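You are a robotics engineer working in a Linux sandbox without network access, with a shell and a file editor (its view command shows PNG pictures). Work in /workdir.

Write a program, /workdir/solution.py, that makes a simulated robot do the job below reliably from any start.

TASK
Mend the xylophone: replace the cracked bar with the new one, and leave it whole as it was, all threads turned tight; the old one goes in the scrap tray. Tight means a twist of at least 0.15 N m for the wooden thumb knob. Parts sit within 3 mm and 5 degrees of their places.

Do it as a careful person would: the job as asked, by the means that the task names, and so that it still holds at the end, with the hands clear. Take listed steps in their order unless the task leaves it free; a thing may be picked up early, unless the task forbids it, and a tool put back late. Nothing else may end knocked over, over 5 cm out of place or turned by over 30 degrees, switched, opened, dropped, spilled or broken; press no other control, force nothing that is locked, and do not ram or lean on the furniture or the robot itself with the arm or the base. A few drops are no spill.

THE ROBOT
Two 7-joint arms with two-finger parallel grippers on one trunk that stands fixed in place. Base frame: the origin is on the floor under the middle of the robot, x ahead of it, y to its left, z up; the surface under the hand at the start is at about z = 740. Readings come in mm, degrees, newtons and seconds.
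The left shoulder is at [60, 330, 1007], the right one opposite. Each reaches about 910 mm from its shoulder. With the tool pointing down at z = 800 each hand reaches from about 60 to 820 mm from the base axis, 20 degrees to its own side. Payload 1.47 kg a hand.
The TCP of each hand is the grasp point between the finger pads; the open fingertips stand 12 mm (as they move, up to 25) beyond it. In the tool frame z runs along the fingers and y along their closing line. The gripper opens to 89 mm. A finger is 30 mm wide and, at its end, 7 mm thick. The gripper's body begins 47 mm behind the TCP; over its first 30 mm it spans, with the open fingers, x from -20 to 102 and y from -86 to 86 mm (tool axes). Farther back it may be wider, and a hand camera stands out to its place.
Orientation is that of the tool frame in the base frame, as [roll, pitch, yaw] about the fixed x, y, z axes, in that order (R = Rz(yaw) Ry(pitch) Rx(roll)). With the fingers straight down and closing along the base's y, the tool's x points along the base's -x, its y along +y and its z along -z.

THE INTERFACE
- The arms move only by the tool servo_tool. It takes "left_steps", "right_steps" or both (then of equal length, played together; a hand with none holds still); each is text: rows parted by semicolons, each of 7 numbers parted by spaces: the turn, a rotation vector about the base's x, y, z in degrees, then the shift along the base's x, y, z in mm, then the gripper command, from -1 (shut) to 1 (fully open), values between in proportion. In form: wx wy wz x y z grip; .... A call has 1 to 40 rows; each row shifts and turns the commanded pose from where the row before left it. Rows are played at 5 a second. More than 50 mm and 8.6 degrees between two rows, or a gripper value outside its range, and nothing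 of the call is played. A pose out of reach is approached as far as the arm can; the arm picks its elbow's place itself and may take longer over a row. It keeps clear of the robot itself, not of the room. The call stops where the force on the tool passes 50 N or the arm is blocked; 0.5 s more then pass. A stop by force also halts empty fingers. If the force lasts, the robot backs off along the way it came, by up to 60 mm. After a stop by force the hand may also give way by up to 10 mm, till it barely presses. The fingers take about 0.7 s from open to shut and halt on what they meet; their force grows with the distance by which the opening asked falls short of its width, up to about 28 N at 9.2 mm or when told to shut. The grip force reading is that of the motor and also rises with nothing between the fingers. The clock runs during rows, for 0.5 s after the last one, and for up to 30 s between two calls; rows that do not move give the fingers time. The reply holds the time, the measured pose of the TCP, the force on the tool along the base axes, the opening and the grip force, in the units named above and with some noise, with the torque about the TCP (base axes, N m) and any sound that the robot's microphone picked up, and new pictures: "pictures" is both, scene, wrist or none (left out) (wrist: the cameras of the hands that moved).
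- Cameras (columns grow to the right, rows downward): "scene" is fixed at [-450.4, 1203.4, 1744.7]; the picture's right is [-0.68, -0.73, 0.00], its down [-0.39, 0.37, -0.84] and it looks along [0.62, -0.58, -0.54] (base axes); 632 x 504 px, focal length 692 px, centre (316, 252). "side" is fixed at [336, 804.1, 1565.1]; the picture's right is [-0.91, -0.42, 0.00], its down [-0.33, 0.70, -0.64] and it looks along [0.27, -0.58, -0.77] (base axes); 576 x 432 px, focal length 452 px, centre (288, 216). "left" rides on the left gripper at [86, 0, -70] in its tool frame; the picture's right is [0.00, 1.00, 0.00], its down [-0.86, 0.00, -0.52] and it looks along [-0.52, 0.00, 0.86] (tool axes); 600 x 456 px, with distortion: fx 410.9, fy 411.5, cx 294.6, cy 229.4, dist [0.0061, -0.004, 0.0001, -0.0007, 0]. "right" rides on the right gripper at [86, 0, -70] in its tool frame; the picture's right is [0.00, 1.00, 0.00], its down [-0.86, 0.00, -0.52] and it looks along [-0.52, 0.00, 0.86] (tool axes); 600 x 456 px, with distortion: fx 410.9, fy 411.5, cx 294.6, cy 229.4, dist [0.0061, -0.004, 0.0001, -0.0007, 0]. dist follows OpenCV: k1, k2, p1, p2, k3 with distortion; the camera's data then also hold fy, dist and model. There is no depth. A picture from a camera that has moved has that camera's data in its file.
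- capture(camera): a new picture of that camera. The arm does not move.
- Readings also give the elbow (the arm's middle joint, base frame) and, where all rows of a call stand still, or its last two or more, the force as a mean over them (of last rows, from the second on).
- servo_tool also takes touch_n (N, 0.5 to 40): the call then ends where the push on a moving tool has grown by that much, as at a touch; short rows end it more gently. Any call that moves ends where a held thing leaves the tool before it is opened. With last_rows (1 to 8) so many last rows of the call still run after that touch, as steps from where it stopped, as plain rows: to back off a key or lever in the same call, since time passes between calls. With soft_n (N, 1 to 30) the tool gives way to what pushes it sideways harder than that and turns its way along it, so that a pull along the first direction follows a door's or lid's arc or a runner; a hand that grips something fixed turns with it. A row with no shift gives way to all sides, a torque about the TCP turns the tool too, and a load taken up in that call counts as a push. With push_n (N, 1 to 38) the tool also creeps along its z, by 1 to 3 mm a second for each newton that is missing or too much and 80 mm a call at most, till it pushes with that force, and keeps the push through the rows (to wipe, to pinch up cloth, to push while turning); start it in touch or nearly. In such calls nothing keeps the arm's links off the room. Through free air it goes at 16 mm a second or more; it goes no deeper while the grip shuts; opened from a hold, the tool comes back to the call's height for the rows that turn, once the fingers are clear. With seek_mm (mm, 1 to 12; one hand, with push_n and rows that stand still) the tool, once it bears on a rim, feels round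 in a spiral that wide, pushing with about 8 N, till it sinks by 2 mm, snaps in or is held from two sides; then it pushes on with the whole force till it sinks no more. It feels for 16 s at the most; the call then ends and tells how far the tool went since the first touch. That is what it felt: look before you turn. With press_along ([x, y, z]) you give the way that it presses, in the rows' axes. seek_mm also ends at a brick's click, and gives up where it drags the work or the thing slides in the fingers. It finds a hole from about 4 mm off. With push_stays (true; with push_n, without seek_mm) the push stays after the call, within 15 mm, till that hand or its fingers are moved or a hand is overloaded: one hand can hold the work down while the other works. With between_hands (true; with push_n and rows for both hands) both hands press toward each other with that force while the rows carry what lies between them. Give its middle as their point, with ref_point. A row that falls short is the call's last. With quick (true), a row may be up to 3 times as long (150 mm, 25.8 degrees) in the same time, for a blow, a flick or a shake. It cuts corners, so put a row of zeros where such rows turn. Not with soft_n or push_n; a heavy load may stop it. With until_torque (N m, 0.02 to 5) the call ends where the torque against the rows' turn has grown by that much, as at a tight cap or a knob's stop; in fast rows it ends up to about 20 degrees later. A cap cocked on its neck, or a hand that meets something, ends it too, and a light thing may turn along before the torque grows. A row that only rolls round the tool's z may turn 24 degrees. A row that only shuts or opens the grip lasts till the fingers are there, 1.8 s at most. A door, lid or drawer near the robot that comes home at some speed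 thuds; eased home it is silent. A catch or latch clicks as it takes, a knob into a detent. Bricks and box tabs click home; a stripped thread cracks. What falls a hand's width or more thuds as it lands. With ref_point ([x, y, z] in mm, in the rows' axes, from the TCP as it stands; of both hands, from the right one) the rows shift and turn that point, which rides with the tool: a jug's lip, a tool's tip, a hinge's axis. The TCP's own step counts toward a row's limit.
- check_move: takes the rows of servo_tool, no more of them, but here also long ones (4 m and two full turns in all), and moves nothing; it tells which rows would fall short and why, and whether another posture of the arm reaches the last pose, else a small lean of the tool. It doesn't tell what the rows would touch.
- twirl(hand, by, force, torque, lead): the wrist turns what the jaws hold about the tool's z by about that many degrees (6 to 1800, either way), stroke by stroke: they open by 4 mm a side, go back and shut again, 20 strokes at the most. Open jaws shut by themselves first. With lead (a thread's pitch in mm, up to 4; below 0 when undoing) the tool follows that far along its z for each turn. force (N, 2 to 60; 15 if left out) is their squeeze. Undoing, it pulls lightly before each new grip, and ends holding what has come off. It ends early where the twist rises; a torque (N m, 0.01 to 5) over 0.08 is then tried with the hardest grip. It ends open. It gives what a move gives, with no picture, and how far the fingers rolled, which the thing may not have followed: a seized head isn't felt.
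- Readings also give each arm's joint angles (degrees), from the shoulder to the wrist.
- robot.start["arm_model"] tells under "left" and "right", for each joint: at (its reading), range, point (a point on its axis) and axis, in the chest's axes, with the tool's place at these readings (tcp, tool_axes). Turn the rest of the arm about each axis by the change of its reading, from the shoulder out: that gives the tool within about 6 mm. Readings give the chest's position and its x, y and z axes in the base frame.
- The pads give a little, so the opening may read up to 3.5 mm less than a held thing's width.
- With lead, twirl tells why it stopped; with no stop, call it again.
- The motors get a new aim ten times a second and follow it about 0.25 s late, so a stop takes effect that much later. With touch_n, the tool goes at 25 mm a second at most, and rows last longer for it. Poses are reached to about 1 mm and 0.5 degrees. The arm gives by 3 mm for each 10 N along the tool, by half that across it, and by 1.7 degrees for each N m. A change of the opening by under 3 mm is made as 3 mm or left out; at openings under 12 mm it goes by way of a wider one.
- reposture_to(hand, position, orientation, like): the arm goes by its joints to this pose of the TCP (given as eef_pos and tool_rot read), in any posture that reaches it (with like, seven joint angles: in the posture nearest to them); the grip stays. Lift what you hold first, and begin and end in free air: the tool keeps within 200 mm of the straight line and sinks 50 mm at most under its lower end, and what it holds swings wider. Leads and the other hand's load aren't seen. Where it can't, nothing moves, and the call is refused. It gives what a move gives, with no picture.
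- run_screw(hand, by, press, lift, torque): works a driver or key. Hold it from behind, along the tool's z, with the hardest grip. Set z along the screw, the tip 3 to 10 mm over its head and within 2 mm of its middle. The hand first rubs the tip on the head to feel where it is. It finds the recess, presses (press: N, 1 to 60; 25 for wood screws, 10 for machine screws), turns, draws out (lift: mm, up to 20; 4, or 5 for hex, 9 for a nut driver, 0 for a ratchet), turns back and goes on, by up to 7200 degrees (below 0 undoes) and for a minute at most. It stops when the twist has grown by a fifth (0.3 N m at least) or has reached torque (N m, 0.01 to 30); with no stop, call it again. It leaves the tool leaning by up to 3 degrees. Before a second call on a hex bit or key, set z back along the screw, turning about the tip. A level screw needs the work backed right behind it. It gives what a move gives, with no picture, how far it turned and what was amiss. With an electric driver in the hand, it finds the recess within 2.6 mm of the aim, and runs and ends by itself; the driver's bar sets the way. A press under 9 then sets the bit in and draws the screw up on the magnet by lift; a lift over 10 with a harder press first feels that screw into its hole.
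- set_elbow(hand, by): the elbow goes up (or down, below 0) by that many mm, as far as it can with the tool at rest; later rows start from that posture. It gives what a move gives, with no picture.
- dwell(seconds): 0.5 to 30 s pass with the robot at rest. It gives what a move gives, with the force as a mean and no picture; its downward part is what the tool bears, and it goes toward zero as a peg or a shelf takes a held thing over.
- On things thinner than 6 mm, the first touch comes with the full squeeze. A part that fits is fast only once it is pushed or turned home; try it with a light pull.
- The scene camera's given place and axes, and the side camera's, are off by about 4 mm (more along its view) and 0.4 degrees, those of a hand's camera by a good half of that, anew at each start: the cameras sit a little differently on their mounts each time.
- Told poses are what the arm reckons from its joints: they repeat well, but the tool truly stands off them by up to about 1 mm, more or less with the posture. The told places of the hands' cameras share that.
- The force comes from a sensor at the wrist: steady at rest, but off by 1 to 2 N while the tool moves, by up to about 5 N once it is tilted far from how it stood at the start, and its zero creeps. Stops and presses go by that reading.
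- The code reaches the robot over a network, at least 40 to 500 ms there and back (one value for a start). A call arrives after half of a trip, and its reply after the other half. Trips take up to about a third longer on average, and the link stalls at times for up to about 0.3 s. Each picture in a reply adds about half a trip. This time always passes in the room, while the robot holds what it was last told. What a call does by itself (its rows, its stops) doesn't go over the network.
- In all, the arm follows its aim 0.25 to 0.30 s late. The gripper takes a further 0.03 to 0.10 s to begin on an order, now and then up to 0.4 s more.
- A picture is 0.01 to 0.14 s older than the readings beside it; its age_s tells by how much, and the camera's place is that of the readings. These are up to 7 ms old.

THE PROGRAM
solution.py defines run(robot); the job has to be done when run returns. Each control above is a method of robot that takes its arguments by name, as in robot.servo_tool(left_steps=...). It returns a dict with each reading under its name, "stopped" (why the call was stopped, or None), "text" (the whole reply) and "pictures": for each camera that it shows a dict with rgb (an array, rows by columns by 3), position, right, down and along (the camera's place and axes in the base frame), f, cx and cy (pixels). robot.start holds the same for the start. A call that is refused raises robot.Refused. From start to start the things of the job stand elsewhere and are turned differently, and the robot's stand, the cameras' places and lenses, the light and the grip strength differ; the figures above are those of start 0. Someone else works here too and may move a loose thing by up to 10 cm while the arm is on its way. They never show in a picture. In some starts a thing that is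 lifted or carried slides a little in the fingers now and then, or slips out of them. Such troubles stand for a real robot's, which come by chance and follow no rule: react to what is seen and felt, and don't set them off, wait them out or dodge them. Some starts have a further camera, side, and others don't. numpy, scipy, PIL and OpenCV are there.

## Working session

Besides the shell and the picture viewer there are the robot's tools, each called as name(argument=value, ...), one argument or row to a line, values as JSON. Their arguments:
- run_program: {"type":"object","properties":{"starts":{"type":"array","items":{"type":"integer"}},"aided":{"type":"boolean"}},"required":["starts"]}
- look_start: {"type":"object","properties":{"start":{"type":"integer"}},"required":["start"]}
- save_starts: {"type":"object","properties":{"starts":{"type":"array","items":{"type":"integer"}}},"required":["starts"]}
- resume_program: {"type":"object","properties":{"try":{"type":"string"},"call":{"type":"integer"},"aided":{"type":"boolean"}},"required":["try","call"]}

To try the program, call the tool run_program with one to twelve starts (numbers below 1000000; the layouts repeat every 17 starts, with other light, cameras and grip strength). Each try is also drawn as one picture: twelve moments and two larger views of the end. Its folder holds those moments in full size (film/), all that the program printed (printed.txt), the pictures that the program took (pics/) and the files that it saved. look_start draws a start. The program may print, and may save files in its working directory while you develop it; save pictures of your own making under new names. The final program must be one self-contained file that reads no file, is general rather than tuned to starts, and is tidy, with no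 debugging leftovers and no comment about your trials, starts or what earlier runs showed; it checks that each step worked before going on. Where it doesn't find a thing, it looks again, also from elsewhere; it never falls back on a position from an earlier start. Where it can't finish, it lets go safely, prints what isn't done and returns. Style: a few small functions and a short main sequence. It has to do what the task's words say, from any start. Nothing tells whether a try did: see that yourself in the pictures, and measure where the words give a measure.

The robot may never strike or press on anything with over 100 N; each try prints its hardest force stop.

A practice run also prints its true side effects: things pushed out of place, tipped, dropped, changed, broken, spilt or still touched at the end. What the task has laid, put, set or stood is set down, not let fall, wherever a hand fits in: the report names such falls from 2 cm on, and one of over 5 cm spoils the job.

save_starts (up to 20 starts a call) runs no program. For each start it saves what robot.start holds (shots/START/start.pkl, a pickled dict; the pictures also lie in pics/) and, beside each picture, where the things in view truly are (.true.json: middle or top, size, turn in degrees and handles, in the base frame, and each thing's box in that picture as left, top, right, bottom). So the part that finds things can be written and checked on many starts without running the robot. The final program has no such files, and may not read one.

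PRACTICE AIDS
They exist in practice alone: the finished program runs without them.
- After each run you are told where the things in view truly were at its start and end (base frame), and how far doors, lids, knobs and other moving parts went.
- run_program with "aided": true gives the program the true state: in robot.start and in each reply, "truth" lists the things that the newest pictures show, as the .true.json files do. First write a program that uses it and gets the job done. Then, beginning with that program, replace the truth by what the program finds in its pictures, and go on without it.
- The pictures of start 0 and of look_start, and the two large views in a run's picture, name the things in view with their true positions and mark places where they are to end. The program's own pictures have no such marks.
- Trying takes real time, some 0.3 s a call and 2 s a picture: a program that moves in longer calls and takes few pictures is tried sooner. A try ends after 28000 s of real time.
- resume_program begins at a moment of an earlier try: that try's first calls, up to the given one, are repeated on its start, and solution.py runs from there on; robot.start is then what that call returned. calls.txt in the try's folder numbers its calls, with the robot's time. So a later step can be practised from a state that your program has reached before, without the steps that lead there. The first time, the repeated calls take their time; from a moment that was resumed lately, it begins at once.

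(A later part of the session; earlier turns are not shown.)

run_program(
  starts=[1,3,4,10,15,11,12,16,25,22],
  aided=true,
)

```text
start 1: the program ran to its end; ended at 737 s after 306 calls; force stops 0; side effects: none; picture: runs/020_start1/film.png
truly, at the start (base frame, mm): toy xylophone middle [676.0, 78.0, 765.0], turned -90.0 degrees; red bar middle [676.0, 186.0, 776.0], turned -90.0 degrees; orange bar middle [676.0, 132.0, 776.0], turned -90.0 degrees; yellow bar middle [676.0, 78.0, 776.0], turned -90.0 degrees; new bar middle [668.0, 365.0, 758.0], turned -100.0 degrees; blue bar middle [676.0, -30.0, 776.0], turned -90.0 degrees; wooden thumb knob middle [626.0, 186.0, 790.0], turned -90.0 degrees; wooden thumb knob middle [726.0, 186.0, 790.0], turned -90.0 degrees; wooden thumb knob middle [629.0, 132.0, 790.0], turned -90.0 degrees; wooden thumb knob middle [723.0, 132.0, 790.0], turned -90.0 degrees; wooden thumb knob middle [632.0, 78.0, 790.0], turned -90.0 degrees; wooden thumb knob middle [719.0, 78.0, 790.0], turned -90.0 degrees; wooden thumb knob middle [636.0, 24.0, 790.0], turned -90.0 degrees; wooden thumb knob middle [716.0, 24.0, 790.0], turned -90.0 degrees; wooden thumb knob middle [639.0, -30.0, 790.0], turned -90.0 degrees; wooden thumb knob middle [713.0, -30.0, 790.0], turned -90.0 degrees
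truly, at the end (base frame, mm): toy xylophone middle [673.0, 77.0, 765.0], turned -91.0 degrees; red bar middle [675.0, 185.0, 776.0], turned -91.0 degrees; orange bar middle [674.0, 131.0, 776.0], turned -91.0 degrees; yellow bar middle [673.0, 77.0, 776.0], turned -91.0 degrees; new bar middle [673.0, 23.0, 776.0], turned -91.0 degrees; blue bar middle [672.0, -31.0, 776.0], turned -91.0 degrees; wooden thumb knob middle [625.0, 186.0, 790.0], turned -91.0 degrees; wooden thumb knob middle [724.0, 184.0, 790.0], turned -91.0 degrees; wooden thumb knob middle [627.0, 131.0, 790.0], turned -91.0 degrees; wooden thumb knob middle [721.0, 130.0, 790.0], turned -91.0 degrees; wooden thumb knob middle [630.0, 77.0, 790.0], turned -91.0 degrees; wooden thumb knob middle [717.0, 76.0, 790.0], turned -91.0 degrees; wooden thumb knob middle [632.0, 23.0, 790.0], turned 144.0 degrees; wooden thumb knob middle [713.0, 22.0, 790.0], turned 154.0 degrees; wooden thumb knob middle [634.0, -31.0, 790.0], turned -91.0 degrees; wooden thumb knob middle [709.0, -32.0, 790.0], turned -91.0 degrees
The xylophone is mended.

start 3: the program ran to its end; ended at 667 s after 275 calls; force stops 0; side effects: none; picture: runs/020_start3/film.png
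truly, at the start (base frame, mm): toy xylophone middle [638.0, 117.0, 765.0], turned -98.0 degrees; red bar middle [652.0, 224.0, 776.0], turned -98.0 degrees; orange bar middle [645.0, 171.0, 776.0], turned -98.0 degrees; yellow bar middle [638.0, 117.0, 776.0], turned -98.0 degrees; new bar middle [640.0, 405.0, 758.0], turned -94.0 degrees; blue bar middle [623.0, 10.0, 776.0], turned -98.0 degrees; wooden thumb knob middle [603.0, 231.0, 790.0], turned -98.0 degrees; wooden thumb knob middle [701.0, 217.0, 790.0], turned -98.0 degrees; wooden thumb knob middle [599.0, 177.0, 790.0], turned -98.0 degrees; wooden thumb knob middle [691.0, 164.0, 790.0], turned -98.0 degrees; wooden thumb knob middle [594.0, 123.0, 790.0], turned -98.0 degrees; wooden thumb knob middle [681.0, 111.0, 790.0], turned -98.0 degrees; wooden thumb knob middle [590.0, 69.0, 790.0], turned -98.0 degrees; wooden thumb knob middle [670.0, 58.0, 790.0], turned -98.0 degrees; wooden thumb knob middle [586.0, 15.0, 790.0], turned -98.0 degrees; wooden thumb knob middle [660.0, 5.0, 790.0], turned -98.0 degrees
truly, at the end (base frame, mm): toy xylophone middle [637.0, 116.0, 765.0], turned -98.0 degrees; red bar middle [652.0, 223.0, 776.0], turned -98.0 degrees; orange bar middle [644.0, 170.0, 776.0], turned -98.0 degrees; yellow bar middle [637.0, 116.0, 776.0], turned -98.0 degrees; new bar middle [630.0, 63.0, 776.0], turned -98.0 degrees; blue bar middle [622.0, 9.0, 776.0], turned -98.0 degrees; wooden thumb knob middle [603.0, 230.0, 790.0], turned -98.0 degrees; wooden thumb knob middle [701.0, 216.0, 790.0], turned -98.0 degrees; wooden thumb knob middle [598.0, 176.0, 790.0], turned -98.0 degrees; wooden thumb knob middle [691.0, 163.0, 790.0], turned -98.0 degrees; wooden thumb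 knob middle [594.0, 122.0, 790.0], turned -98.0 degrees; wooden thumb knob middle [680.0, 110.0, 790.0], turned -98.0 degrees; wooden thumb knob middle [589.0, 69.0, 790.0], turned 167.0 degrees; wooden thumb knob middle [669.0, 57.0, 790.0], turned 167.0 degrees; wooden thumb knob middle [585.0, 15.0, 790.0], turned -98.0 degrees; wooden thumb knob middle [659.0, 4.0, 790.0], turned -98.0 degrees
The xylophone is mended.

start 4: the program ran to its end; ended at 582 s after 255 calls; force stops 0; side effects: none; picture: runs/020_start4/film.png
truly, at the start (base frame, mm): toy xylophone middle [570.0, 113.0, 765.0], turned -90.0 degrees; red bar middle [570.0, 221.0, 776.0], turned -90.0 degrees; orange bar middle [570.0, 167.0, 776.0], turned -90.0 degrees; yellow bar middle [570.0, 113.0, 776.0], turned -90.0 degrees; new bar middle [576.0, 410.0, 758.0], turned -98.0 degrees; blue bar middle [570.0, 5.0, 776.0], turned -90.0 degrees; wooden thumb knob middle [520.0, 221.0, 790.0], turned -90.0 degrees; wooden thumb knob middle [620.0, 221.0, 790.0], turned -90.0 degrees; wooden thumb knob middle [523.0, 167.0, 790.0], turned -90.0 degrees; wooden thumb knob middle [617.0, 167.0, 790.0], turned -90.0 degrees; wooden thumb knob middle [526.0, 113.0, 790.0], turned -90.0 degrees; wooden thumb knob middle [613.0, 113.0, 790.0], turned -90.0 degrees; wooden thumb knob middle [530.0, 59.0, 790.0], turned -90.0 degrees; wooden thumb knob middle [610.0, 59.0, 790.0], turned -90.0 degrees; wooden thumb knob middle [533.0, 5.0, 790.0], turned -90.0 degrees; wooden thumb knob middle [607.0, 5.0, 790.0], turned -90.0 degrees
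truly, at the end (base frame, mm): toy xylophone middle [569.0, 112.0, 765.0], turned -91.0 degrees; orange bar middle [569.0, 166.0, 776.0], turned -91.0 degrees; yellow bar middle [569.0, 112.0, 776.0], turned -91.0 degrees; new bar middle [568.0, 59.0, 776.0], turned -91.0 degrees; blue bar middle [568.0, 4.0, 776.0], turned -91.0 degrees; wooden thumb knob middle [522.0, 167.0, 790.0], turned -90.0 degrees; wooden thumb knob middle [525.0, 113.0, 790.0], turned -90.0 degrees; wooden thumb knob middle [612.0, 112.0, 790.0], turned -90.0 degrees; wooden thumb knob middle [528.0, 59.0, 790.0], turned 159.0 degrees; wooden thumb knob middle [609.0, 58.0, 790.0], turned 165.0 degrees; wooden thumb knob middle [530.0, 5.0, 790.0], turned -90.0 degrees; wooden thumb knob middle [605.0, 4.0, 790.0], turned -90.0 degrees; cracked bar middle [535.0, -170.0, 750.0], turned -74.0 degrees; scrap tray top [560.0, -188.0, 744.0], turned -74.0 degrees; scrap tray middle [560.0, -188.0, 754.0], turned -74.0 degrees; leaflet middle [842.0, 110.0, 873.0], turned -88.0 degrees
The xylophone is mended.

start 10: the program ran to its end; ended at 688 s after 305 calls; force stops 0; side effects: none; picture: runs/020_start10/film.png
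truly, at the start (base frame, mm): toy xylophone middle [676.0, 78.0, 765.0], turned -90.0 degrees; red bar middle [676.0, 186.0, 776.0], turned -90.0 degrees; orange bar middle [676.0, 132.0, 776.0], turned -90.0 degrees; yellow bar middle [676.0, 78.0, 776.0], turned -90.0 degrees; new bar middle [679.0, 379.0, 758.0], turned -87.0 degrees; blue bar middle [676.0, -30.0, 776.0], turned -90.0 degrees; wooden thumb knob middle [626.0, 186.0, 790.0], turned -90.0 degrees; wooden thumb knob middle [726.0, 186.0, 790.0], turned -90.0 degrees; wooden thumb knob middle [629.0, 132.0, 790.0], turned -90.0 degrees; wooden thumb knob middle [723.0, 132.0, 790.0], turned -90.0 degrees; wooden thumb knob middle [632.0, 78.0, 790.0], turned -90.0 degrees; wooden thumb knob middle [719.0, 78.0, 790.0], turned -90.0 degrees; wooden thumb knob middle [636.0, 24.0, 790.0], turned -90.0 degrees; wooden thumb knob middle [716.0, 24.0, 790.0], turned -90.0 degrees; wooden thumb knob middle [639.0, -30.0, 790.0], turned -90.0 degrees; wooden thumb knob middle [713.0, -30.0, 790.0], turned -90.0 degrees
truly, at the end (base frame, mm): toy xylophone middle [677.0, 84.0, 765.0], turned -90.0 degrees; red bar middle [676.0, 192.0, 776.0], turned -90.0 degrees; orange bar middle [677.0, 138.0, 776.0], turned -90.0 degrees; yellow bar middle [677.0, 84.0, 776.0], turned -90.0 degrees; new bar middle [676.0, 30.0, 776.0], turned -90.0 degrees; blue bar middle [677.0, -24.0, 776.0], turned -90.0 degrees; wooden thumb knob middle [627.0, 192.0, 790.0], turned -90.0 degrees; wooden thumb knob middle [726.0, 192.0, 790.0], turned -90.0 degrees; wooden thumb knob middle [630.0, 138.0, 790.0], turned -90.0 degrees; wooden thumb knob middle [723.0, 138.0, 790.0], turned -90.0 degrees; wooden thumb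 knob middle [633.0, 84.0, 790.0], turned -90.0 degrees; wooden thumb knob middle [720.0, 84.0, 790.0], turned -90.0 degrees; wooden thumb knob middle [637.0, 30.0, 790.0], turned 165.0 degrees; wooden thumb knob middle [717.0, 30.0, 790.0], turned 154.0 degrees; wooden thumb knob middle [640.0, -24.0, 790.0], turned -90.0 degrees; wooden thumb knob middle [714.0, -24.0, 790.0], turned -90.0 degrees
The xylophone is mended.

start 15: the program ran to its end; ended at 645 s after 282 calls; force stops 0; side effects: none; picture: runs/020_start15/film.png
truly, at the start (base frame, mm): toy xylophone middle [641.0, 43.0, 765.0], turned -90.0 degrees; red bar middle [641.0, 151.0, 776.0], turned -90.0 degrees; orange bar middle [641.0, 97.0, 776.0], turned -90.0 degrees; yellow bar middle [641.0, 43.0, 776.0], turned -90.0 degrees; new bar middle [626.0, 341.0, 758.0], turned -106.0 degrees; blue bar middle [641.0, -65.0, 776.0], turned -90.0 degrees; wooden thumb knob middle [591.0, 151.0, 790.0], turned -90.0 degrees; wooden thumb knob middle [690.0, 151.0, 790.0], turned -90.0 degrees; wooden thumb knob middle [594.0, 97.0, 790.0], turned -90.0 degrees; wooden thumb knob middle [687.0, 97.0, 790.0], turned -90.0 degrees; wooden thumb knob middle [597.0, 43.0, 790.0], turned -90.0 degrees; wooden thumb knob middle [684.0, 43.0, 790.0], turned -90.0 degrees; wooden thumb knob middle [600.0, -11.0, 790.0], turned -90.0 degrees; wooden thumb knob middle [681.0, -11.0, 790.0], turned -90.0 degrees; wooden thumb knob middle [603.0, -65.0, 790.0], turned -90.0 degrees; wooden thumb knob middle [678.0, -65.0, 790.0], turned -90.0 degrees
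truly, at the end (base frame, mm): toy xylophone middle [639.0, 42.0, 765.0], turned -91.0 degrees; red bar middle [640.0, 150.0, 776.0], turned -91.0 degrees; orange bar middle [640.0, 96.0, 776.0], turned -91.0 degrees; yellow bar middle [639.0, 42.0, 776.0], turned -91.0 degrees; new bar middle [637.0, -12.0, 776.0], turned -91.0 degrees; blue bar middle [637.0, -66.0, 776.0], turned -91.0 degrees; wooden thumb knob middle [591.0, 151.0, 790.0], turned -91.0 degrees; wooden thumb knob middle [690.0, 149.0, 790.0], turned -91.0 degrees; wooden thumb knob middle [593.0, 97.0, 790.0], turned -91.0 degrees; wooden thumb knob middle [686.0, 95.0, 790.0], turned -91.0 degrees; wooden thumb knob middle [595.0, 43.0, 790.0], turned -91.0 degrees; wooden thumb knob middle [682.0, 41.0, 790.0], turned -91.0 degrees; wooden thumb knob middle [597.0, -11.0, 790.0], turned 141.0 degrees; wooden thumb knob middle [678.0, -13.0, 790.0], turned 146.0 degrees; wooden thumb knob middle [599.0, -66.0, 790.0], turned -91.0 degrees; wooden thumb knob middle [674.0, -67.0, 790.0], turned -91.0 degrees
The xylophone is mended.

start 11: the program ran to its end; ended at 561 s after 254 calls; force stops 0; side effects: none; picture: runs/020_start11/film.png
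truly, at the start (base frame, mm): toy xylophone middle [535.0, 78.0, 765.0], turned -90.0 degrees; red bar middle [535.0, 186.0, 776.0], turned -90.0 degrees; orange bar middle [535.0, 132.0, 776.0], turned -90.0 degrees; yellow bar middle [535.0, 78.0, 776.0], turned -90.0 degrees; new bar middle [526.0, 366.0, 758.0], turned -82.0 degrees; blue bar middle [535.0, -30.0, 776.0], turned -90.0 degrees; wooden thumb knob middle [485.0, 186.0, 790.0], turned -90.0 degrees; wooden thumb knob middle [584.0, 186.0, 790.0], turned -90.0 degrees; wooden thumb knob middle [488.0, 132.0, 790.0], turned -90.0 degrees; wooden thumb knob middle [581.0, 132.0, 790.0], turned -90.0 degrees; wooden thumb knob middle [491.0, 78.0, 790.0], turned -90.0 degrees; wooden thumb knob middle [578.0, 78.0, 790.0], turned -90.0 degrees; wooden thumb knob middle [494.0, 24.0, 790.0], turned -90.0 degrees; wooden thumb knob middle [575.0, 24.0, 790.0], turned -90.0 degrees; wooden thumb knob middle [497.0, -30.0, 790.0], turned -90.0 degrees; wooden thumb knob middle [572.0, -30.0, 790.0], turned -90.0 degrees
truly, at the end (base frame, mm): toy xylophone middle [533.0, 76.0, 765.0], turned -90.0 degrees; red bar middle [534.0, 184.0, 776.0], turned -90.0 degrees; orange bar middle [533.0, 130.0, 776.0], turned -90.0 degrees; yellow bar middle [533.0, 76.0, 776.0], turned -90.0 degrees; new bar middle [533.0, 23.0, 776.0], turned -90.0 degrees; blue bar middle [533.0, -32.0, 776.0], turned -90.0 degrees; wooden thumb knob middle [484.0, 185.0, 790.0], turned -90.0 degrees; wooden thumb knob middle [583.0, 184.0, 790.0], turned -90.0 degrees; wooden thumb knob middle [487.0, 131.0, 790.0], turned -90.0 degrees; wooden thumb knob middle [580.0, 130.0, 790.0], turned -90.0 degrees; wooden thumb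 knob middle [490.0, 77.0, 790.0], turned -90.0 degrees; wooden thumb knob middle [577.0, 76.0, 790.0], turned -90.0 degrees; wooden thumb knob middle [492.0, 23.0, 790.0], turned 165.0 degrees; wooden thumb knob middle [573.0, 22.0, 790.0], turned 155.0 degrees; wooden thumb knob middle [495.0, -32.0, 790.0], turned -90.0 degrees; wooden thumb knob middle [570.0, -32.0, 790.0], turned -90.0 degrees
The xylophone is mended.

start 12: the program ran to its end; ended at 557 s after 257 calls; force stops 0; side effects: none; picture: runs/020_start12/film.png
truly, at the start (base frame, mm): toy xylophone middle [605.0, 149.0, 765.0], turned -90.0 degrees; red bar middle [605.0, 257.0, 776.0], turned -90.0 degrees; orange bar middle [605.0, 203.0, 776.0], turned -90.0 degrees; yellow bar middle [605.0, 149.0, 776.0], turned -90.0 degrees; new bar middle [610.0, 435.0, 758.0], turned -83.0 degrees; blue bar middle [605.0, 41.0, 776.0], turned -90.0 degrees; wooden thumb knob middle [555.0, 257.0, 790.0], turned -90.0 degrees; wooden thumb knob middle [655.0, 257.0, 790.0], turned -90.0 degrees; wooden thumb knob middle [559.0, 203.0, 790.0], turned -90.0 degrees; wooden thumb knob middle [652.0, 203.0, 790.0], turned -90.0 degrees; wooden thumb knob middle [562.0, 149.0, 790.0], turned -90.0 degrees; wooden thumb knob middle [649.0, 149.0, 790.0], turned -90.0 degrees; wooden thumb knob middle [565.0, 95.0, 790.0], turned -90.0 degrees; wooden thumb knob middle [646.0, 95.0, 790.0], turned -90.0 degrees; wooden thumb knob middle [568.0, 41.0, 790.0], turned -90.0 degrees; wooden thumb knob middle [643.0, 41.0, 790.0], turned -90.0 degrees
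truly, at the end (base frame, mm): toy xylophone middle [606.0, 147.0, 765.0], turned -90.0 degrees; red bar middle [605.0, 255.0, 776.0], turned -90.0 degrees; orange bar middle [605.0, 201.0, 776.0], turned -90.0 degrees; yellow bar middle [606.0, 147.0, 776.0], turned -90.0 degrees; new bar middle [606.0, 93.0, 776.0], turned -90.0 degrees; blue bar middle [606.0, 39.0, 776.0], turned -90.0 degrees; wooden thumb knob middle [556.0, 255.0, 790.0], turned -90.0 degrees; wooden thumb knob middle [655.0, 255.0, 790.0], turned -90.0 degrees; wooden thumb knob middle [559.0, 201.0, 790.0], turned -90.0 degrees; wooden thumb knob middle [652.0, 201.0, 790.0], turned -90.0 degrees; wooden thumb knob middle [562.0, 147.0, 790.0], turned -90.0 degrees; wooden thumb knob middle [649.0, 147.0, 790.0], turned -90.0 degrees; wooden thumb knob middle [565.0, 93.0, 790.0], turned 175.0 degrees; wooden thumb knob middle [646.0, 93.0, 790.0], turned 179.0 degrees; wooden thumb knob middle [568.0, 39.0, 790.0], turned -90.0 degrees; wooden thumb knob middle [643.0, 39.0, 790.0], turned -90.0 degrees
The xylophone is mended.

start 16: the program ran to its end; ended at 610 s after 264 calls; force stops 0; side effects: none; picture: runs/020_start16/film.png
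truly, at the start (base frame, mm): toy xylophone middle [641.0, 113.0, 765.0], turned -90.0 degrees; red bar middle [641.0, 221.0, 776.0], turned -90.0 degrees; orange bar middle [641.0, 167.0, 776.0], turned -90.0 degrees; yellow bar middle [641.0, 113.0, 776.0], turned -90.0 degrees; new bar middle [621.0, 404.0, 758.0], turned -85.0 degrees; blue bar middle [641.0, 5.0, 776.0], turned -90.0 degrees; wooden thumb knob middle [591.0, 221.0, 790.0], turned -90.0 degrees; wooden thumb knob middle [690.0, 221.0, 790.0], turned -90.0 degrees; wooden thumb knob middle [594.0, 167.0, 790.0], turned -90.0 degrees; wooden thumb knob middle [687.0, 167.0, 790.0], turned -90.0 degrees; wooden thumb knob middle [597.0, 113.0, 790.0], turned -90.0 degrees; wooden thumb knob middle [684.0, 113.0, 790.0], turned -90.0 degrees; wooden thumb knob middle [600.0, 59.0, 790.0], turned -90.0 degrees; wooden thumb knob middle [681.0, 59.0, 790.0], turned -90.0 degrees; wooden thumb knob middle [603.0, 5.0, 790.0], turned -90.0 degrees; wooden thumb knob middle [678.0, 5.0, 790.0], turned -90.0 degrees
truly, at the end (base frame, mm): toy xylophone middle [640.0, 111.0, 765.0], turned -90.0 degrees; red bar middle [640.0, 219.0, 776.0], turned -90.0 degrees; orange bar middle [640.0, 165.0, 776.0], turned -90.0 degrees; yellow bar middle [640.0, 111.0, 776.0], turned -90.0 degrees; new bar middle [641.0, 58.0, 776.0], turned -90.0 degrees; blue bar middle [640.0, 3.0, 776.0], turned -90.0 degrees; wooden thumb knob middle [590.0, 219.0, 790.0], turned -90.0 degrees; wooden thumb knob middle [690.0, 220.0, 790.0], turned -90.0 degrees; wooden thumb knob middle [593.0, 165.0, 790.0], turned -90.0 degrees; wooden thumb knob middle [687.0, 166.0, 790.0], turned -90.0 degrees; wooden thumb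 knob middle [597.0, 111.0, 790.0], turned -90.0 degrees; wooden thumb knob middle [684.0, 112.0, 790.0], turned -90.0 degrees; wooden thumb knob middle [600.0, 57.0, 790.0], turned 157.0 degrees; wooden thumb knob middle [680.0, 58.0, 790.0], turned 149.0 degrees; wooden thumb knob middle [603.0, 3.0, 790.0], turned -90.0 degrees; wooden thumb knob middle [677.0, 3.0, 790.0], turned -90.0 degrees
The xylophone is mended.

start 25: the program ran to its end; ended at 612 s after 268 calls; force stops 0; side effects: none; picture: runs/020_start25/film.png
truly, at the start (base frame, mm): toy xylophone middle [641.0, 255.0, 765.0], turned -90.0 degrees; red bar middle [641.0, 363.0, 776.0], turned -90.0 degrees; orange bar middle [641.0, 309.0, 776.0], turned -90.0 degrees; yellow bar middle [641.0, 255.0, 776.0], turned -90.0 degrees; new bar middle [619.0, 545.0, 758.0], turned -108.0 degrees; blue bar middle [641.0, 147.0, 776.0], turned -90.0 degrees; wooden thumb knob middle [591.0, 363.0, 790.0], turned -90.0 degrees; wooden thumb knob middle [690.0, 363.0, 790.0], turned -90.0 degrees; wooden thumb knob middle [594.0, 309.0, 790.0], turned -90.0 degrees; wooden thumb knob middle [687.0, 309.0, 790.0], turned -90.0 degrees; wooden thumb knob middle [597.0, 255.0, 790.0], turned -90.0 degrees; wooden thumb knob middle [684.0, 255.0, 790.0], turned -90.0 degrees; wooden thumb knob middle [600.0, 201.0, 790.0], turned -90.0 degrees; wooden thumb knob middle [681.0, 201.0, 790.0], turned -90.0 degrees; wooden thumb knob middle [603.0, 147.0, 790.0], turned -90.0 degrees; wooden thumb knob middle [678.0, 147.0, 790.0], turned -90.0 degrees
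truly, at the end (base frame, mm): toy xylophone middle [638.0, 253.0, 765.0], turned -90.0 degrees; red bar middle [638.0, 361.0, 776.0], turned -90.0 degrees; orange bar middle [638.0, 307.0, 776.0], turned -90.0 degrees; yellow bar middle [638.0, 253.0, 776.0], turned -90.0 degrees; new bar middle [637.0, 200.0, 776.0], turned -91.0 degrees; blue bar middle [637.0, 145.0, 776.0], turned -90.0 degrees; wooden thumb knob middle [589.0, 362.0, 790.0], turned -90.0 degrees; wooden thumb knob middle [688.0, 361.0, 790.0], turned -90.0 degrees; wooden thumb knob middle [591.0, 308.0, 790.0], turned -90.0 degrees; wooden thumb knob middle [685.0, 307.0, 790.0], turned -90.0 degrees; wooden thumb knob middle [594.0, 254.0, 790.0], turned -90.0 degrees; wooden thumb knob middle [681.0, 253.0, 790.0], turned -90.0 degrees; wooden thumb knob middle [597.0, 200.0, 790.0], turned -159.0 degrees; wooden thumb knob middle [678.0, 199.0, 790.0], turned 161.0 degrees; wooden thumb knob middle [600.0, 146.0, 790.0], turned -90.0 degrees; wooden thumb knob middle [675.0, 145.0, 790.0], turned -90.0 degrees
The xylophone is mended.

start 22: the program ran to its end; ended at 633 s after 265 calls; force stops 0; side effects: none; picture: runs/020_start22/film.png
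truly, at the start (base frame, mm): toy xylophone middle [641.0, 113.0, 765.0], turned -90.0 degrees; red bar middle [641.0, 221.0, 776.0], turned -90.0 degrees; orange bar middle [641.0, 167.0, 776.0], turned -90.0 degrees; yellow bar middle [641.0, 113.0, 776.0], turned -90.0 degrees; new bar middle [630.0, 398.0, 758.0], turned -92.0 degrees; blue bar middle [641.0, 5.0, 776.0], turned -90.0 degrees; wooden thumb knob middle [591.0, 221.0, 790.0], turned -90.0 degrees; wooden thumb knob middle [690.0, 221.0, 790.0], turned -90.0 degrees; wooden thumb knob middle [594.0, 167.0, 790.0], turned -90.0 degrees; wooden thumb knob middle [687.0, 167.0, 790.0], turned -90.0 degrees; wooden thumb knob middle [597.0, 113.0, 790.0], turned -90.0 degrees; wooden thumb knob middle [684.0, 113.0, 790.0], turned -90.0 degrees; wooden thumb knob middle [600.0, 59.0, 790.0], turned -90.0 degrees; wooden thumb knob middle [681.0, 59.0, 790.0], turned -90.0 degrees; wooden thumb knob middle [603.0, 5.0, 790.0], turned -90.0 degrees; wooden thumb knob middle [678.0, 5.0, 790.0], turned -90.0 degrees
truly, at the end (base frame, mm): toy xylophone middle [641.0, 111.0, 765.0], turned -90.0 degrees; red bar middle [640.0, 219.0, 776.0], turned -90.0 degrees; orange bar middle [641.0, 165.0, 776.0], turned -90.0 degrees; yellow bar middle [641.0, 111.0, 776.0], turned -90.0 degrees; new bar middle [642.0, 56.0, 776.0], turned -90.0 degrees; blue bar middle [642.0, 3.0, 776.0], turned -90.0 degrees; wooden thumb knob middle [590.0, 219.0, 790.0], turned -90.0 degrees; wooden thumb knob middle [690.0, 219.0, 790.0], turned -90.0 degrees; wooden thumb knob middle [594.0, 165.0, 790.0], turned -90.0 degrees; wooden thumb knob middle [687.0, 165.0, 790.0], turned -90.0 degrees; wooden thumb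 knob middle [597.0, 111.0, 790.0], turned -90.0 degrees; wooden thumb knob middle [684.0, 111.0, 790.0], turned -90.0 degrees; wooden thumb knob middle [601.0, 57.0, 790.0], turned 174.0 degrees; wooden thumb knob middle [682.0, 57.0, 790.0], turned 167.0 degrees; wooden thumb knob middle [604.0, 3.0, 790.0], turned -90.0 degrees; wooden thumb knob middle [679.0, 3.0, 790.0], turned -90.0 degrees
The xylophone is mended.
```

```bash
cd /workdir; python3 dev/sumry.py "$(ls runs | tail -1 | cut -c1-3)_*"
```

```text
020_start1 J1max 53 | slide@15 reposr@116 @135 STOP the held thing left the tool; the commanded pose is now lift_bar=F@135 pick_knob=F@240 slide@298 
020_start3 J1max 69 | reposr@107 pick_knob=F@217 search@224 search@225 
020_start4 J1max 82 | search@108 search@109 
020_start10 J1max 72 | search@12 search@13 reach@15 slide@25 reposr@127 pick_knob=F@239 slide@297 
020_start11 J1max 86 |  
020_start12 J1max 73 |  
020_start15 J1max 55 | slide@15 reposr@118 slide@274 
020_start16 J1max 58 | reposr@109 
020_start22 J1max 54 | reposr@108 
020_start25 J1max 74 | pick_knob=F@210 
```

```bash
cd /workdir; wc -l dev/main.py; cat dev/main.py | sed -n 1,420p
```

```text
803 dev/main.py
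"""Mend the xylophone: undo the two knobs of the cracked green bar, scrap it, fit the new bar,
and screw the knobs tight again.

Lengths are in mm and angles in degrees. A pose is (x, y, z, roll, pitch, yaw) in the base frame.
A bar's own x runs along it. A hand with all angles zero points down, its camera on the far side.
"""
from collections import namedtuple
from contextlib import suppress

import cv2
import numpy as np
from scipy.optimize import least_squares
from scipy.spatial.transform import Rotation

TABLE = 740.0
BAR_WIDTH, BAR_HEIGHT, BAR_PITCH, BAR_LEVEL = 34.0, 12.0, 54.0, TABLE + 36
STUD_X, STUD_TOP = 40.3, 14.0       # from the middle of the green bar
KNOB_WIDTH, KNOB_HEIGHT = 24.5, 17.0
THREAD_PITCH, THREAD_LENGTH = 1.0, 6.0
TIGHT = 0.2                         # N m; the twist asked for, with a margin
FINGER = 25.0                       # the nearly shut fingertips stand so far beyond the TCP
KNOB_GRIP = FINGER + 2              # TCP over a knob's foot
STROKE = 288.0                      # one wrist stroke: eight of a knob's ten facets
REACH = 705.0                       # shoulder to the point WRIST behind the TCP, with a margin
WRIST = 247.0
PLAIN_POSTURE = [-15, -15, 0, 120, 0, 75, -15]
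CARRY = BAR_LEVEL + 30              # the underside of a carried thing clears the knobs

# A colour is a stretch in the plane (log R/G, log B/G), from glaring to shaded.
COLOURS = {
    "red": [(0.5, -0.02), (1.1, -0.08)],
    "orange": [(0.36, -0.4), (0.62, -0.85)],
    "yellow": [(0.12, -0.55), (0.18, -1.3)],
    "green": [(-0.27, -0.32), (-0.6, -0.68)],
    "blue": [(-0.22, 0.26), (-0.7, 0.62)],
    "wood": [(0.13, -0.24), (0.32, -0.48)],
    "grey": [(-0.08, 0.07), (0.03, -0.02)],
    "table": [(-0.14, -0.12), (-0.2, -0.18)],
}

# Every thing is one or more slabs with round corners, side by side along its own y.
Slab = namedtuple("Slab", "colour y length width height corner holes", defaults=[()])
SOUND_BARS = [Slab(colour, slot * BAR_PITCH, length, BAR_WIDTH, BAR_HEIGHT, 8) for colour, slot, length
              in [("red", 3, 172), ("orange", 2, 161), ("yellow", 1, 150), ("blue", -1, 128)]]
GREEN_BAR = [Slab("green", 0, 139, BAR_WIDTH, BAR_HEIGHT, 8)]
HELD_BAR = [GREEN_BAR[0]._replace(holes=(-STUD_X, STUD_X))]
KNOB = [Slab("wood", 0, KNOB_WIDTH, KNOB_WIDTH, 9, KNOB_WIDTH / 2)]
TRAY = [Slab("grey", 0, 210, 150, 25, 12)]


class Unfinished(Exception):
    """A step of the job could not be done."""


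# ---------------------------------------------------------------- geometry

def turn(roll=0.0, pitch=0.0, yaw=0.0):
    return Rotation.from_euler("xyz", [roll, pitch, yaw], degrees=True)


def place(pose, points):
    """Points of a thing, in the base frame."""
    return turn(*pose[3:]).apply(points) + pose[:3]


def local(pose, points):
    """Points of the base frame, in a thing's own."""
    return turn(*pose[3:]).inv().apply(np.reshape(points, (-1, 3)) - pose[:3]).reshape(np.shape(points))


def beside(pose, x=0.0, y=0.0, z=0.0):
    return np.array([*place(pose, [x, y, z]), *pose[3:]])


def level(position, z, yaw=0.0, lean=0.0):
    return np.array([position[0], position[1], z, 0, -lean, yaw])


def raised(pose, height):
    return pose + [0, 0, height, 0, 0, 0]


def apart(one, other):
    return np.hypot(*np.subtract(one[:2], other[:2]))


def outside(slab, x, y):
    """Signed distance from a slab's outline."""
    dx = np.abs(x) - slab.length / 2 + slab.corner
    dy = np.abs(y - slab.y) - slab.width / 2 + slab.corner
    return np.hypot(np.maximum(dx, 0), np.maximum(dy, 0)) + np.minimum(np.maximum(dx, dy), 0) - slab.corner


def outline(slab):
    """Points round a slab at its middle height, about 2 mm apart, and their outward normals."""
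    a, b = slab.length / 2 - slab.corner, slab.width / 2 - slab.corner
    rows = [(x, y, angle + 90 * quarter) for quarter, (x, y) in enumerate([(a, b), (-a, b), (-a, -b), (a, -b)])
            for angle in range(5, 90, 10)]
    rows += [(x, y, 90 * np.sign(y)) for x in np.arange(1 - a, a, 2) for y in (b, -b)]
    rows += [(x, y, 90 - 90 * np.sign(x)) for y in np.arange(1 - b, b, 2) for x in (a, -a)]
    x, y, angle = np.array(rows).T
    normals = np.stack([np.cos(np.radians(angle)), np.sin(np.radians(angle)), 0 * x], -1)
    return np.stack([x, y + slab.y, 0 * x], -1) + slab.corner * normals, normals


# ---------------------------------------------------------------- seeing

def colour_cast(hues):
    """How far the camera and the light shift all hues, judged by the pale green of the table."""
    red, blue = hues[..., 0], hues[..., 1]
    table = hues[(np.abs(red + blue + 0.28) < 0.12) & (np.abs(red - blue) < 0.35)]
    return np.median(table, axis=0) - np.float32(COLOURS["table"][0]) if len(table) > red.size / 20 else 0


class View:
    """A picture as (log R/G, log B/G, log G), with its camera. `mount` corrects the told camera pose."""

    def __init__(self, picture, mount=np.zeros(6)):
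        logs = np.log(cv2.GaussianBlur(picture["rgb"].astype(np.float32), (0, 0), 0.7) + 12)
        hues = logs[..., [0, 2]] - logs[..., [1]]
        self.image = np.dstack([hues - colour_cast(hues), logs[..., 1]])
        self.axes = np.array([picture["right"], picture["down"], picture["along"]])
        self.position = np.array(picture["position"])
        self.focus = np.array([picture["f"], picture.get("fy", picture["f"])])
        self.centre = np.array([picture["cx"], picture["cy"]])
        self.dist = picture.get("dist", np.zeros(5))
        self.mount = mount

    def pixels(self, points):
        seen = place(self.mount, (points.reshape(-1, 3) - self.position) @ self.axes.T)
        x, y = np.clip(seen[:, :2] / np.maximum(seen[:, 2:], 1e-3), -1.5, 1.5).T
        k1, k2, p1, p2, k3 = self.dist
        r2 = x * x + y * y
        radial = 1 + r2 * (k1 + r2 * (k2 + r2 * k3))
        bent = np.stack([x * radial + 2 * p1 * x * y + p2 * (r2 + 2 * x * x),
                         y * radial + 2 * p2 * x * y + p1 * (r2 + 2 * y * y)], -1)
        return (bent * self.focus + self.centre).reshape(*points.shape[:-1], 2)

    def sample(self, pixels):
        """The image at a 2-D array of pixels; NaN outside the picture."""
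        return cv2.remap(self.image, pixels.astype(np.float32), None, cv2.INTER_LINEAR, borderValue=[np.nan] * 3)

    def hide(self, points):
        """Blank out what lies behind a body with these corners."""
        hull = cv2.convexHull(self.pixels(points).astype(np.int32))
        self.image[cv2.fillConvexPoly(np.zeros(self.image.shape[:2], np.uint8), hull, 1) > 0] = np.nan

    def from_above(self, middle, radius, cell):
        """A square grid of points on the level of `middle`, and what is seen at them."""
        span = int(radius / cell)
        x, y = np.mgrid[-span:span + 1, -span:span + 1] * cell
        points = np.dstack([x, y, 0 * x]) + middle[:3]
        return points, self.sample(self.pixels(points))


def likeness(samples, colour):
    """1 where the colour is met, 0 where it is not, NaN where nothing is seen."""
    pale, deep = np.array(COLOURS[colour], np.float32)
    share = np.clip((samples[..., :2] - pale) @ (deep - pale) / np.sum((deep - pale) ** 2), 0, 1)
    miss = np.linalg.norm(samples[..., :2] - pale - share[..., None] * (deep - pale), axis=-1)
    return np.clip((0.12 + 0.2 * share * np.linalg.norm(deep - pale) - miss) / 0.06, 0, 1)


def match(view, thing, middle, radius):
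    """The place near `middle` where the picture looks most like the thing: a pose and a score up to 1."""
    size = max(np.hypot(slab.length / 2, abs(slab.y) + slab.width / 2) for slab in thing.slabs) + 20
    cell = max(2.0, (size + radius) / 100)
    points, seen = view.from_above(level(middle, thing.z), size + radius, cell)
    allowed = (np.linalg.norm(points[..., :2] - middle[:2], axis=-1) <= radius) & thing.possible(points)
    u, v = np.mgrid[-int(size / cell):int(size / cell) + 1, -int(size / cell):int(size / cell) + 1] * cell
    inner = [2 * likeness(seen, slab.colour) - 1 for slab in thing.slabs]
    outer = [2 * likeness(seen, thing.ground) - 1 if thing.ground else -met for met in inner]

    def mean(met, part):
        return np.maximum(cv2.filter2D(np.nan_to_num(met), -1, (part / part.sum()).astype(np.float32)), 0)

    found = []
    for yaw in thing.yaws:
        c, s = np.cos(np.radians(yaw)), np.sin(np.radians(yaw))
        gaps = [outside(slab, c * u + s * v, c * v - s * u) for slab in thing.slabs]
        score = allowed * np.mean([np.sqrt(mean(within, gap < 0) * mean(around, (gap > cell) & (gap < cell + 10)))
                                   for gap, within, around in zip(gaps, inner, outer)], axis=0)
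        at = np.unravel_index(score.argmax(), score.shape)
        found.append((np.array([*points[at], 0, 0, yaw]), score[at]))
    return max(found, key=lambda each: each[1])


def scan(view, pose, points, normals, reach, colour):
    """Seek an edge along each normal: the end of `colour`, or with none a step into the dark.

    Returns the points and normals that have one, its pixels, and its normals in the picture.
    """
    at = view.pixels(place(pose, points))
    along = view.pixels(place(pose, points + np.cross([0, 0, 0.1], normals))) - at
    across = along[:, ::-1] * [1, -1] / (np.linalg.norm(along, axis=1, keepdims=True) + 1e-9)
    scale = np.sum(across * (view.pixels(place(pose, points + normals)) - at), axis=1)
    across *= np.sign(scale)[:, None]
    width = int(np.clip(reach * np.median(np.abs(scale)), 3, 40)) + 4
    steps = np.arange(-width, width + 1)
    profile = view.sample(at[:, None] + steps[:, None] * across[:, None])
    inner, change = profile[:, :-4], profile[:, 4:] - profile[:, :-4]
    step = np.linalg.norm(change[..., :2], axis=-1) if colour else np.maximum(-change[..., 2], 0)
    gain = np.nan_to_num(step * likeness(inner, colour) if colour else step)
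    peak = gain.argmax(axis=1)
    near = np.clip(peak, 2, gain.shape[1] - 3)[:, None] + np.arange(-2, 3)
    weight = np.take_along_axis(step, near, 1) ** 4 + 1e-12
    shift = np.sum(weight * steps[near + 2], axis=1) / weight.sum(axis=1)
    good = (gain.max(axis=1) > 0.1) & (peak == near[:, 2]) & np.isfinite(shift)
    return points[good], normals[good], (at + shift[:, None] * across)[good], across[good]


def edges(view, slabs, pose, reach):
    """Scan the slabs' silhouettes and the rims of their holes."""
    found = []
    for slab in slabs:
        points, normals = outline(slab)
        facing = np.sum((local(pose, view.position) - points) * normals, axis=1) > 0
        points[:, 2] = np.where(facing, -1, 1) * slab.height / 2
        found.append(scan(view, pose, points, normals, reach, slab.colour))
        for x in slab.holes:
            points, normals = outline(Slab(None, slab.y, 7.5, 7.5, 0, 3.75))
            found.append(scan(view, pose, points + [x, 0, slab.height / 2 - 0.9], -normals, min(reach, 3), None))
    return [np.concatenate(column) for column in zip(*found)]


def fit(views, slabs, pose, freedom, mount_freedom=0.0):
    """Fit the pose, and the camera's mount if it is free, to the edges; freedoms are expected errors.

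    Returns the pose, the mount and the support: the edge points met, in the worst view and direction.
    """
    start = np.concatenate([pose, views[0].mount, [0]])
    spread = np.concatenate([freedom, np.broadcast_to(mount_freedom, 6), [0.2]])
    guess = np.zeros(13)

    def misses(guess):
        state = start + guess * spread
        for view, (points, _, pixels, across) in zip(views, seen):
            view.mount = state[6:12]
            yield np.sum((view.pixels(place(state[:6], points)) - pixels) * across, axis=1) + state[12]

    def cost(guess):
        miss = 0.5 * np.concatenate(list(misses(guess))) / noise
        return np.concatenate([miss / np.hypot(1, miss), guess])

    for reach, noise in ((9, 6), (5, 2.5), (2.5, 1), (1.5, 0.6), (1.5, 0.6)):
        seen = [edges(view, slabs, (start + guess * spread)[:6], reach) for view in views]
        guess = least_squares(cost, guess, max_nfev=20).x
    support = min(np.sum(normals[np.abs(miss) < 1.5, :2] ** 2, axis=0).min()
                  for miss, (_, normals, _, _) in zip(misses(guess), seen))
    state = start + guess * spread
    return state[:6], state[6:12], support


class Thing:
    """Something to be found: its shape, where it was last seen, and where it cannot be."""

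    def __init__(self, name, slabs, z, yaws, least_score, freedom, ground=None):
        self.name, self.slabs, self.z, self.yaws, self.ground = name, slabs, z, yaws, ground
        self.least_score, self.freedom = least_score, freedom
        self.pose, self.far_limit, self.not_near = None, np.inf, []

    def covers(self, points, margin):
        x, y, _ = np.moveaxis(local(self.pose, points), -1, 0)
        return np.min([outside(slab, x, y) for slab in self.slabs], axis=0) < margin

    def possible(self, points):
        taken = [other.covers(points, margin) for other, margin in self.not_near if other.pose is not None]
        return ~np.any([points[..., 0] > self.far_limit, *taken], axis=0)

    def spot(self, views):
        """A rough pose from pictures of the whole table, or None."""
        pose, score = max((match(view, self, [550, 0], 700) for view in views), key=lambda each: each[1])
        return pose if score > self.least_score else None

    def measure(self, view, near):
        """An exact pose from a close picture, or None."""
        pose, score = match(view, self, near, 130)
        if score < self.least_score:
            return None
        pose, _, support = fit([view], self.slabs, pose, self.freedom)
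        return pose if support > 8 else None


# ---------------------------------------------------------------- moving

class Hand:
    """One arm with its gripper and its camera."""

    def __init__(self, robot, side):
        self.robot, self.side, self.reply = robot, side, robot.start
        self.jaws, self.mount = 1.0, np.zeros(6)
        model = robot.start["arm_model"][side]
        self.shoulder = np.add(robot.start["chest position"], model["point"][0])
        self.wrist_sense = -np.sign(np.dot(model["axis"][6], model["tool_axes"][2]))

    def read(self, name):
        return np.array(self.reply[f"{self.side}_{name}"], float)

    @property
    def pose(self):
        angles = (turn(*self.read("tool_rot")) * turn(roll=180)).as_euler("xyz", degrees=True)
        return np.concatenate([self.read("eef_pos"), angles])

    @property
    def wound(self):
        """How far the wrist is turned from the middle of its range, counted like yaw."""
        return self.wrist_sense * self.read("joint angles")[6]

    def wound_to(self, pose, angle):
        """The pose, with the yaw at which the wrist is wound so far."""
        return np.array([*pose[:5], self.pose[5] - self.wound + angle])

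    def swing_to(self, yaw):
        """The turn to that yaw that keeps the wrist in its range."""
        return (yaw - self.pose[5] + self.wound + 180) % 360 - 180 - self.wound

    def shortfall(self, pose):
        return np.linalg.norm(place(pose, [0, 0, WRIST]) - self.shoulder) - REACH

    def within_reach(self, pose):
        inward = np.array([*(self.shoulder - pose[:3])[:2], 0, 0, 0, 0]) / apart(self.shoulder, pose)
        nearer = (pose + step * inward for step in range(0, 900, 3))
        return next((each for each in nearer if self.shortfall(each) < 0), pose)

    def carrying(self, held, goal):
        """The hand's pose that brings a thing, held at one pose, to another."""
        rotation = turn(*goal[3:]) * turn(*held[3:]).inv() * turn(*self.pose[3:])
        return np.array([*place(goal, local(held, self.pose[:3])), *rotation.as_euler("xyz", degrees=True)])

    def holds(self, width):
        return self.jaws == -1 and abs(self.read("opening") - width) < 3.5

    def look(self, picture=None):
        """The hand camera's view, without the fingers."""
        view = View(picture or self.robot.capture(camera=self.side)["pictures"][self.side], self.mount)
        half = self.read("opening") / 2
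        tip = FINGER + 3 - 12 * (half / 44.5) ** 2
        section = [(half - 2, -tip), (half + 10, -tip), (half + 24, 30), (half - 2, 30)]
        for side in (1, -1):
            view.hide(place(self.pose, [(x, side * y, z) for x in (-17, 17) for y, z in section]))
        return view

    def row(self, turning=(0, 0, 0), shift=(0, 0, 0)):
        return [*turning, *shift, self.jaws]

    def jaw_rows(self, opening):
        self.jaws = opening / 44.5 - 1
        return [self.row()]

    def rise_rows(self, height, pace=25.0):
        count = int(abs(height) / pace) + 1
        return [self.row(shift=(0, 0, height / count))] * count

    def spin_rows(self, angle, pace=23.5, lead=0.0):
        count = int(abs(angle) / pace) + 1
        return [self.row((0, 0, angle / count), (0, 0, lead * angle / 360 / count))] * count

    def play(self, rows, still=1, **limits):
        """Run the rows and then some at rest; False if a touch, a twist or a force ended them early."""
        rows = rows + [self.row()] * still
        for first in range(0, len(rows), 40):
            steps = "; ".join(" ".join(f"{value:.3f}" for value in row) for row in rows[first:first + 40])
            self.reply = self.robot.servo_tool(**{f"{self.side}_steps": steps}, **limits)
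            if self.reply["stopped"]:
                return False
        return True

    def open(self, opening):
        self.play(self.jaw_rows(opening), still=0)

    def shut(self):
        self.open(0)

    def go(self, goal, pace=40.0):
        """Move in a straight line."""
        start = self.pose
        way = np.array([*(goal - start)[:5], self.swing_to(goal[5])])
        count = int(max(np.linalg.norm(way[:3]) / pace, np.linalg.norm(way[3:]) / 7.5)) + 1
        turns = [turn(*(start + way * step / count)[3:]) for step in range(count + 1)]
        self.play([self.row((after * before.inv()).as_rotvec(degrees=True), way[:3] / count)
                   for before, after in zip(turns, turns[1:])])

    def settle(self, goal):
        """Go there, and mend what the arm stands off by; False if it does not get there."""
        for _ in range(3):
            self.go(goal)
            if apart(self.pose, goal) < 0.7:
                break
        return apart(self.pose, goal) < 1.5

    def feel(self, z):
        """Sink or rise to that height, or till something resists; returns the way that is left."""
        self.play(self.rise_rows(z - self.pose[2], pace=2.5), still=0, touch_n=3)
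        return abs(self.pose[2] - z)

    def clear(self, z=TABLE + 120):
        if self.pose[2] < z - 3:
            self.play(self.rise_rows(z - self.pose[2]))

    def let_go(self, opening=40.0):
        self.open(opening)
        self.clear()

    def hover(self, target, height, lean=0.0):
        """Point the fingers at the target from that far off, and look."""
        goal = self.within_reach(beside(level(target, target[2], target[5], lean), z=height))
        self.clear(min(goal[2], TABLE + 120))
        self.go(goal)
        return self.look()

    def rest(self):
        self.clear()
        self.go(level(self.shoulder + [400, np.sign(self.shoulder[1]) * 100, 0], TABLE + 260, self.pose[5]))

    def unwind(self):
        """Stand aside, and take the plain elbow-up posture that leaves room at every joint."""
        self.rest()
        with suppress(self.robot.Refused):
            self.reply = self.robot.reposture_to(hand=self.side, position=self.pose[:3].tolist(),
                                                 orientation=[180, 0, 0], like=PLAIN_POSTURE)
```

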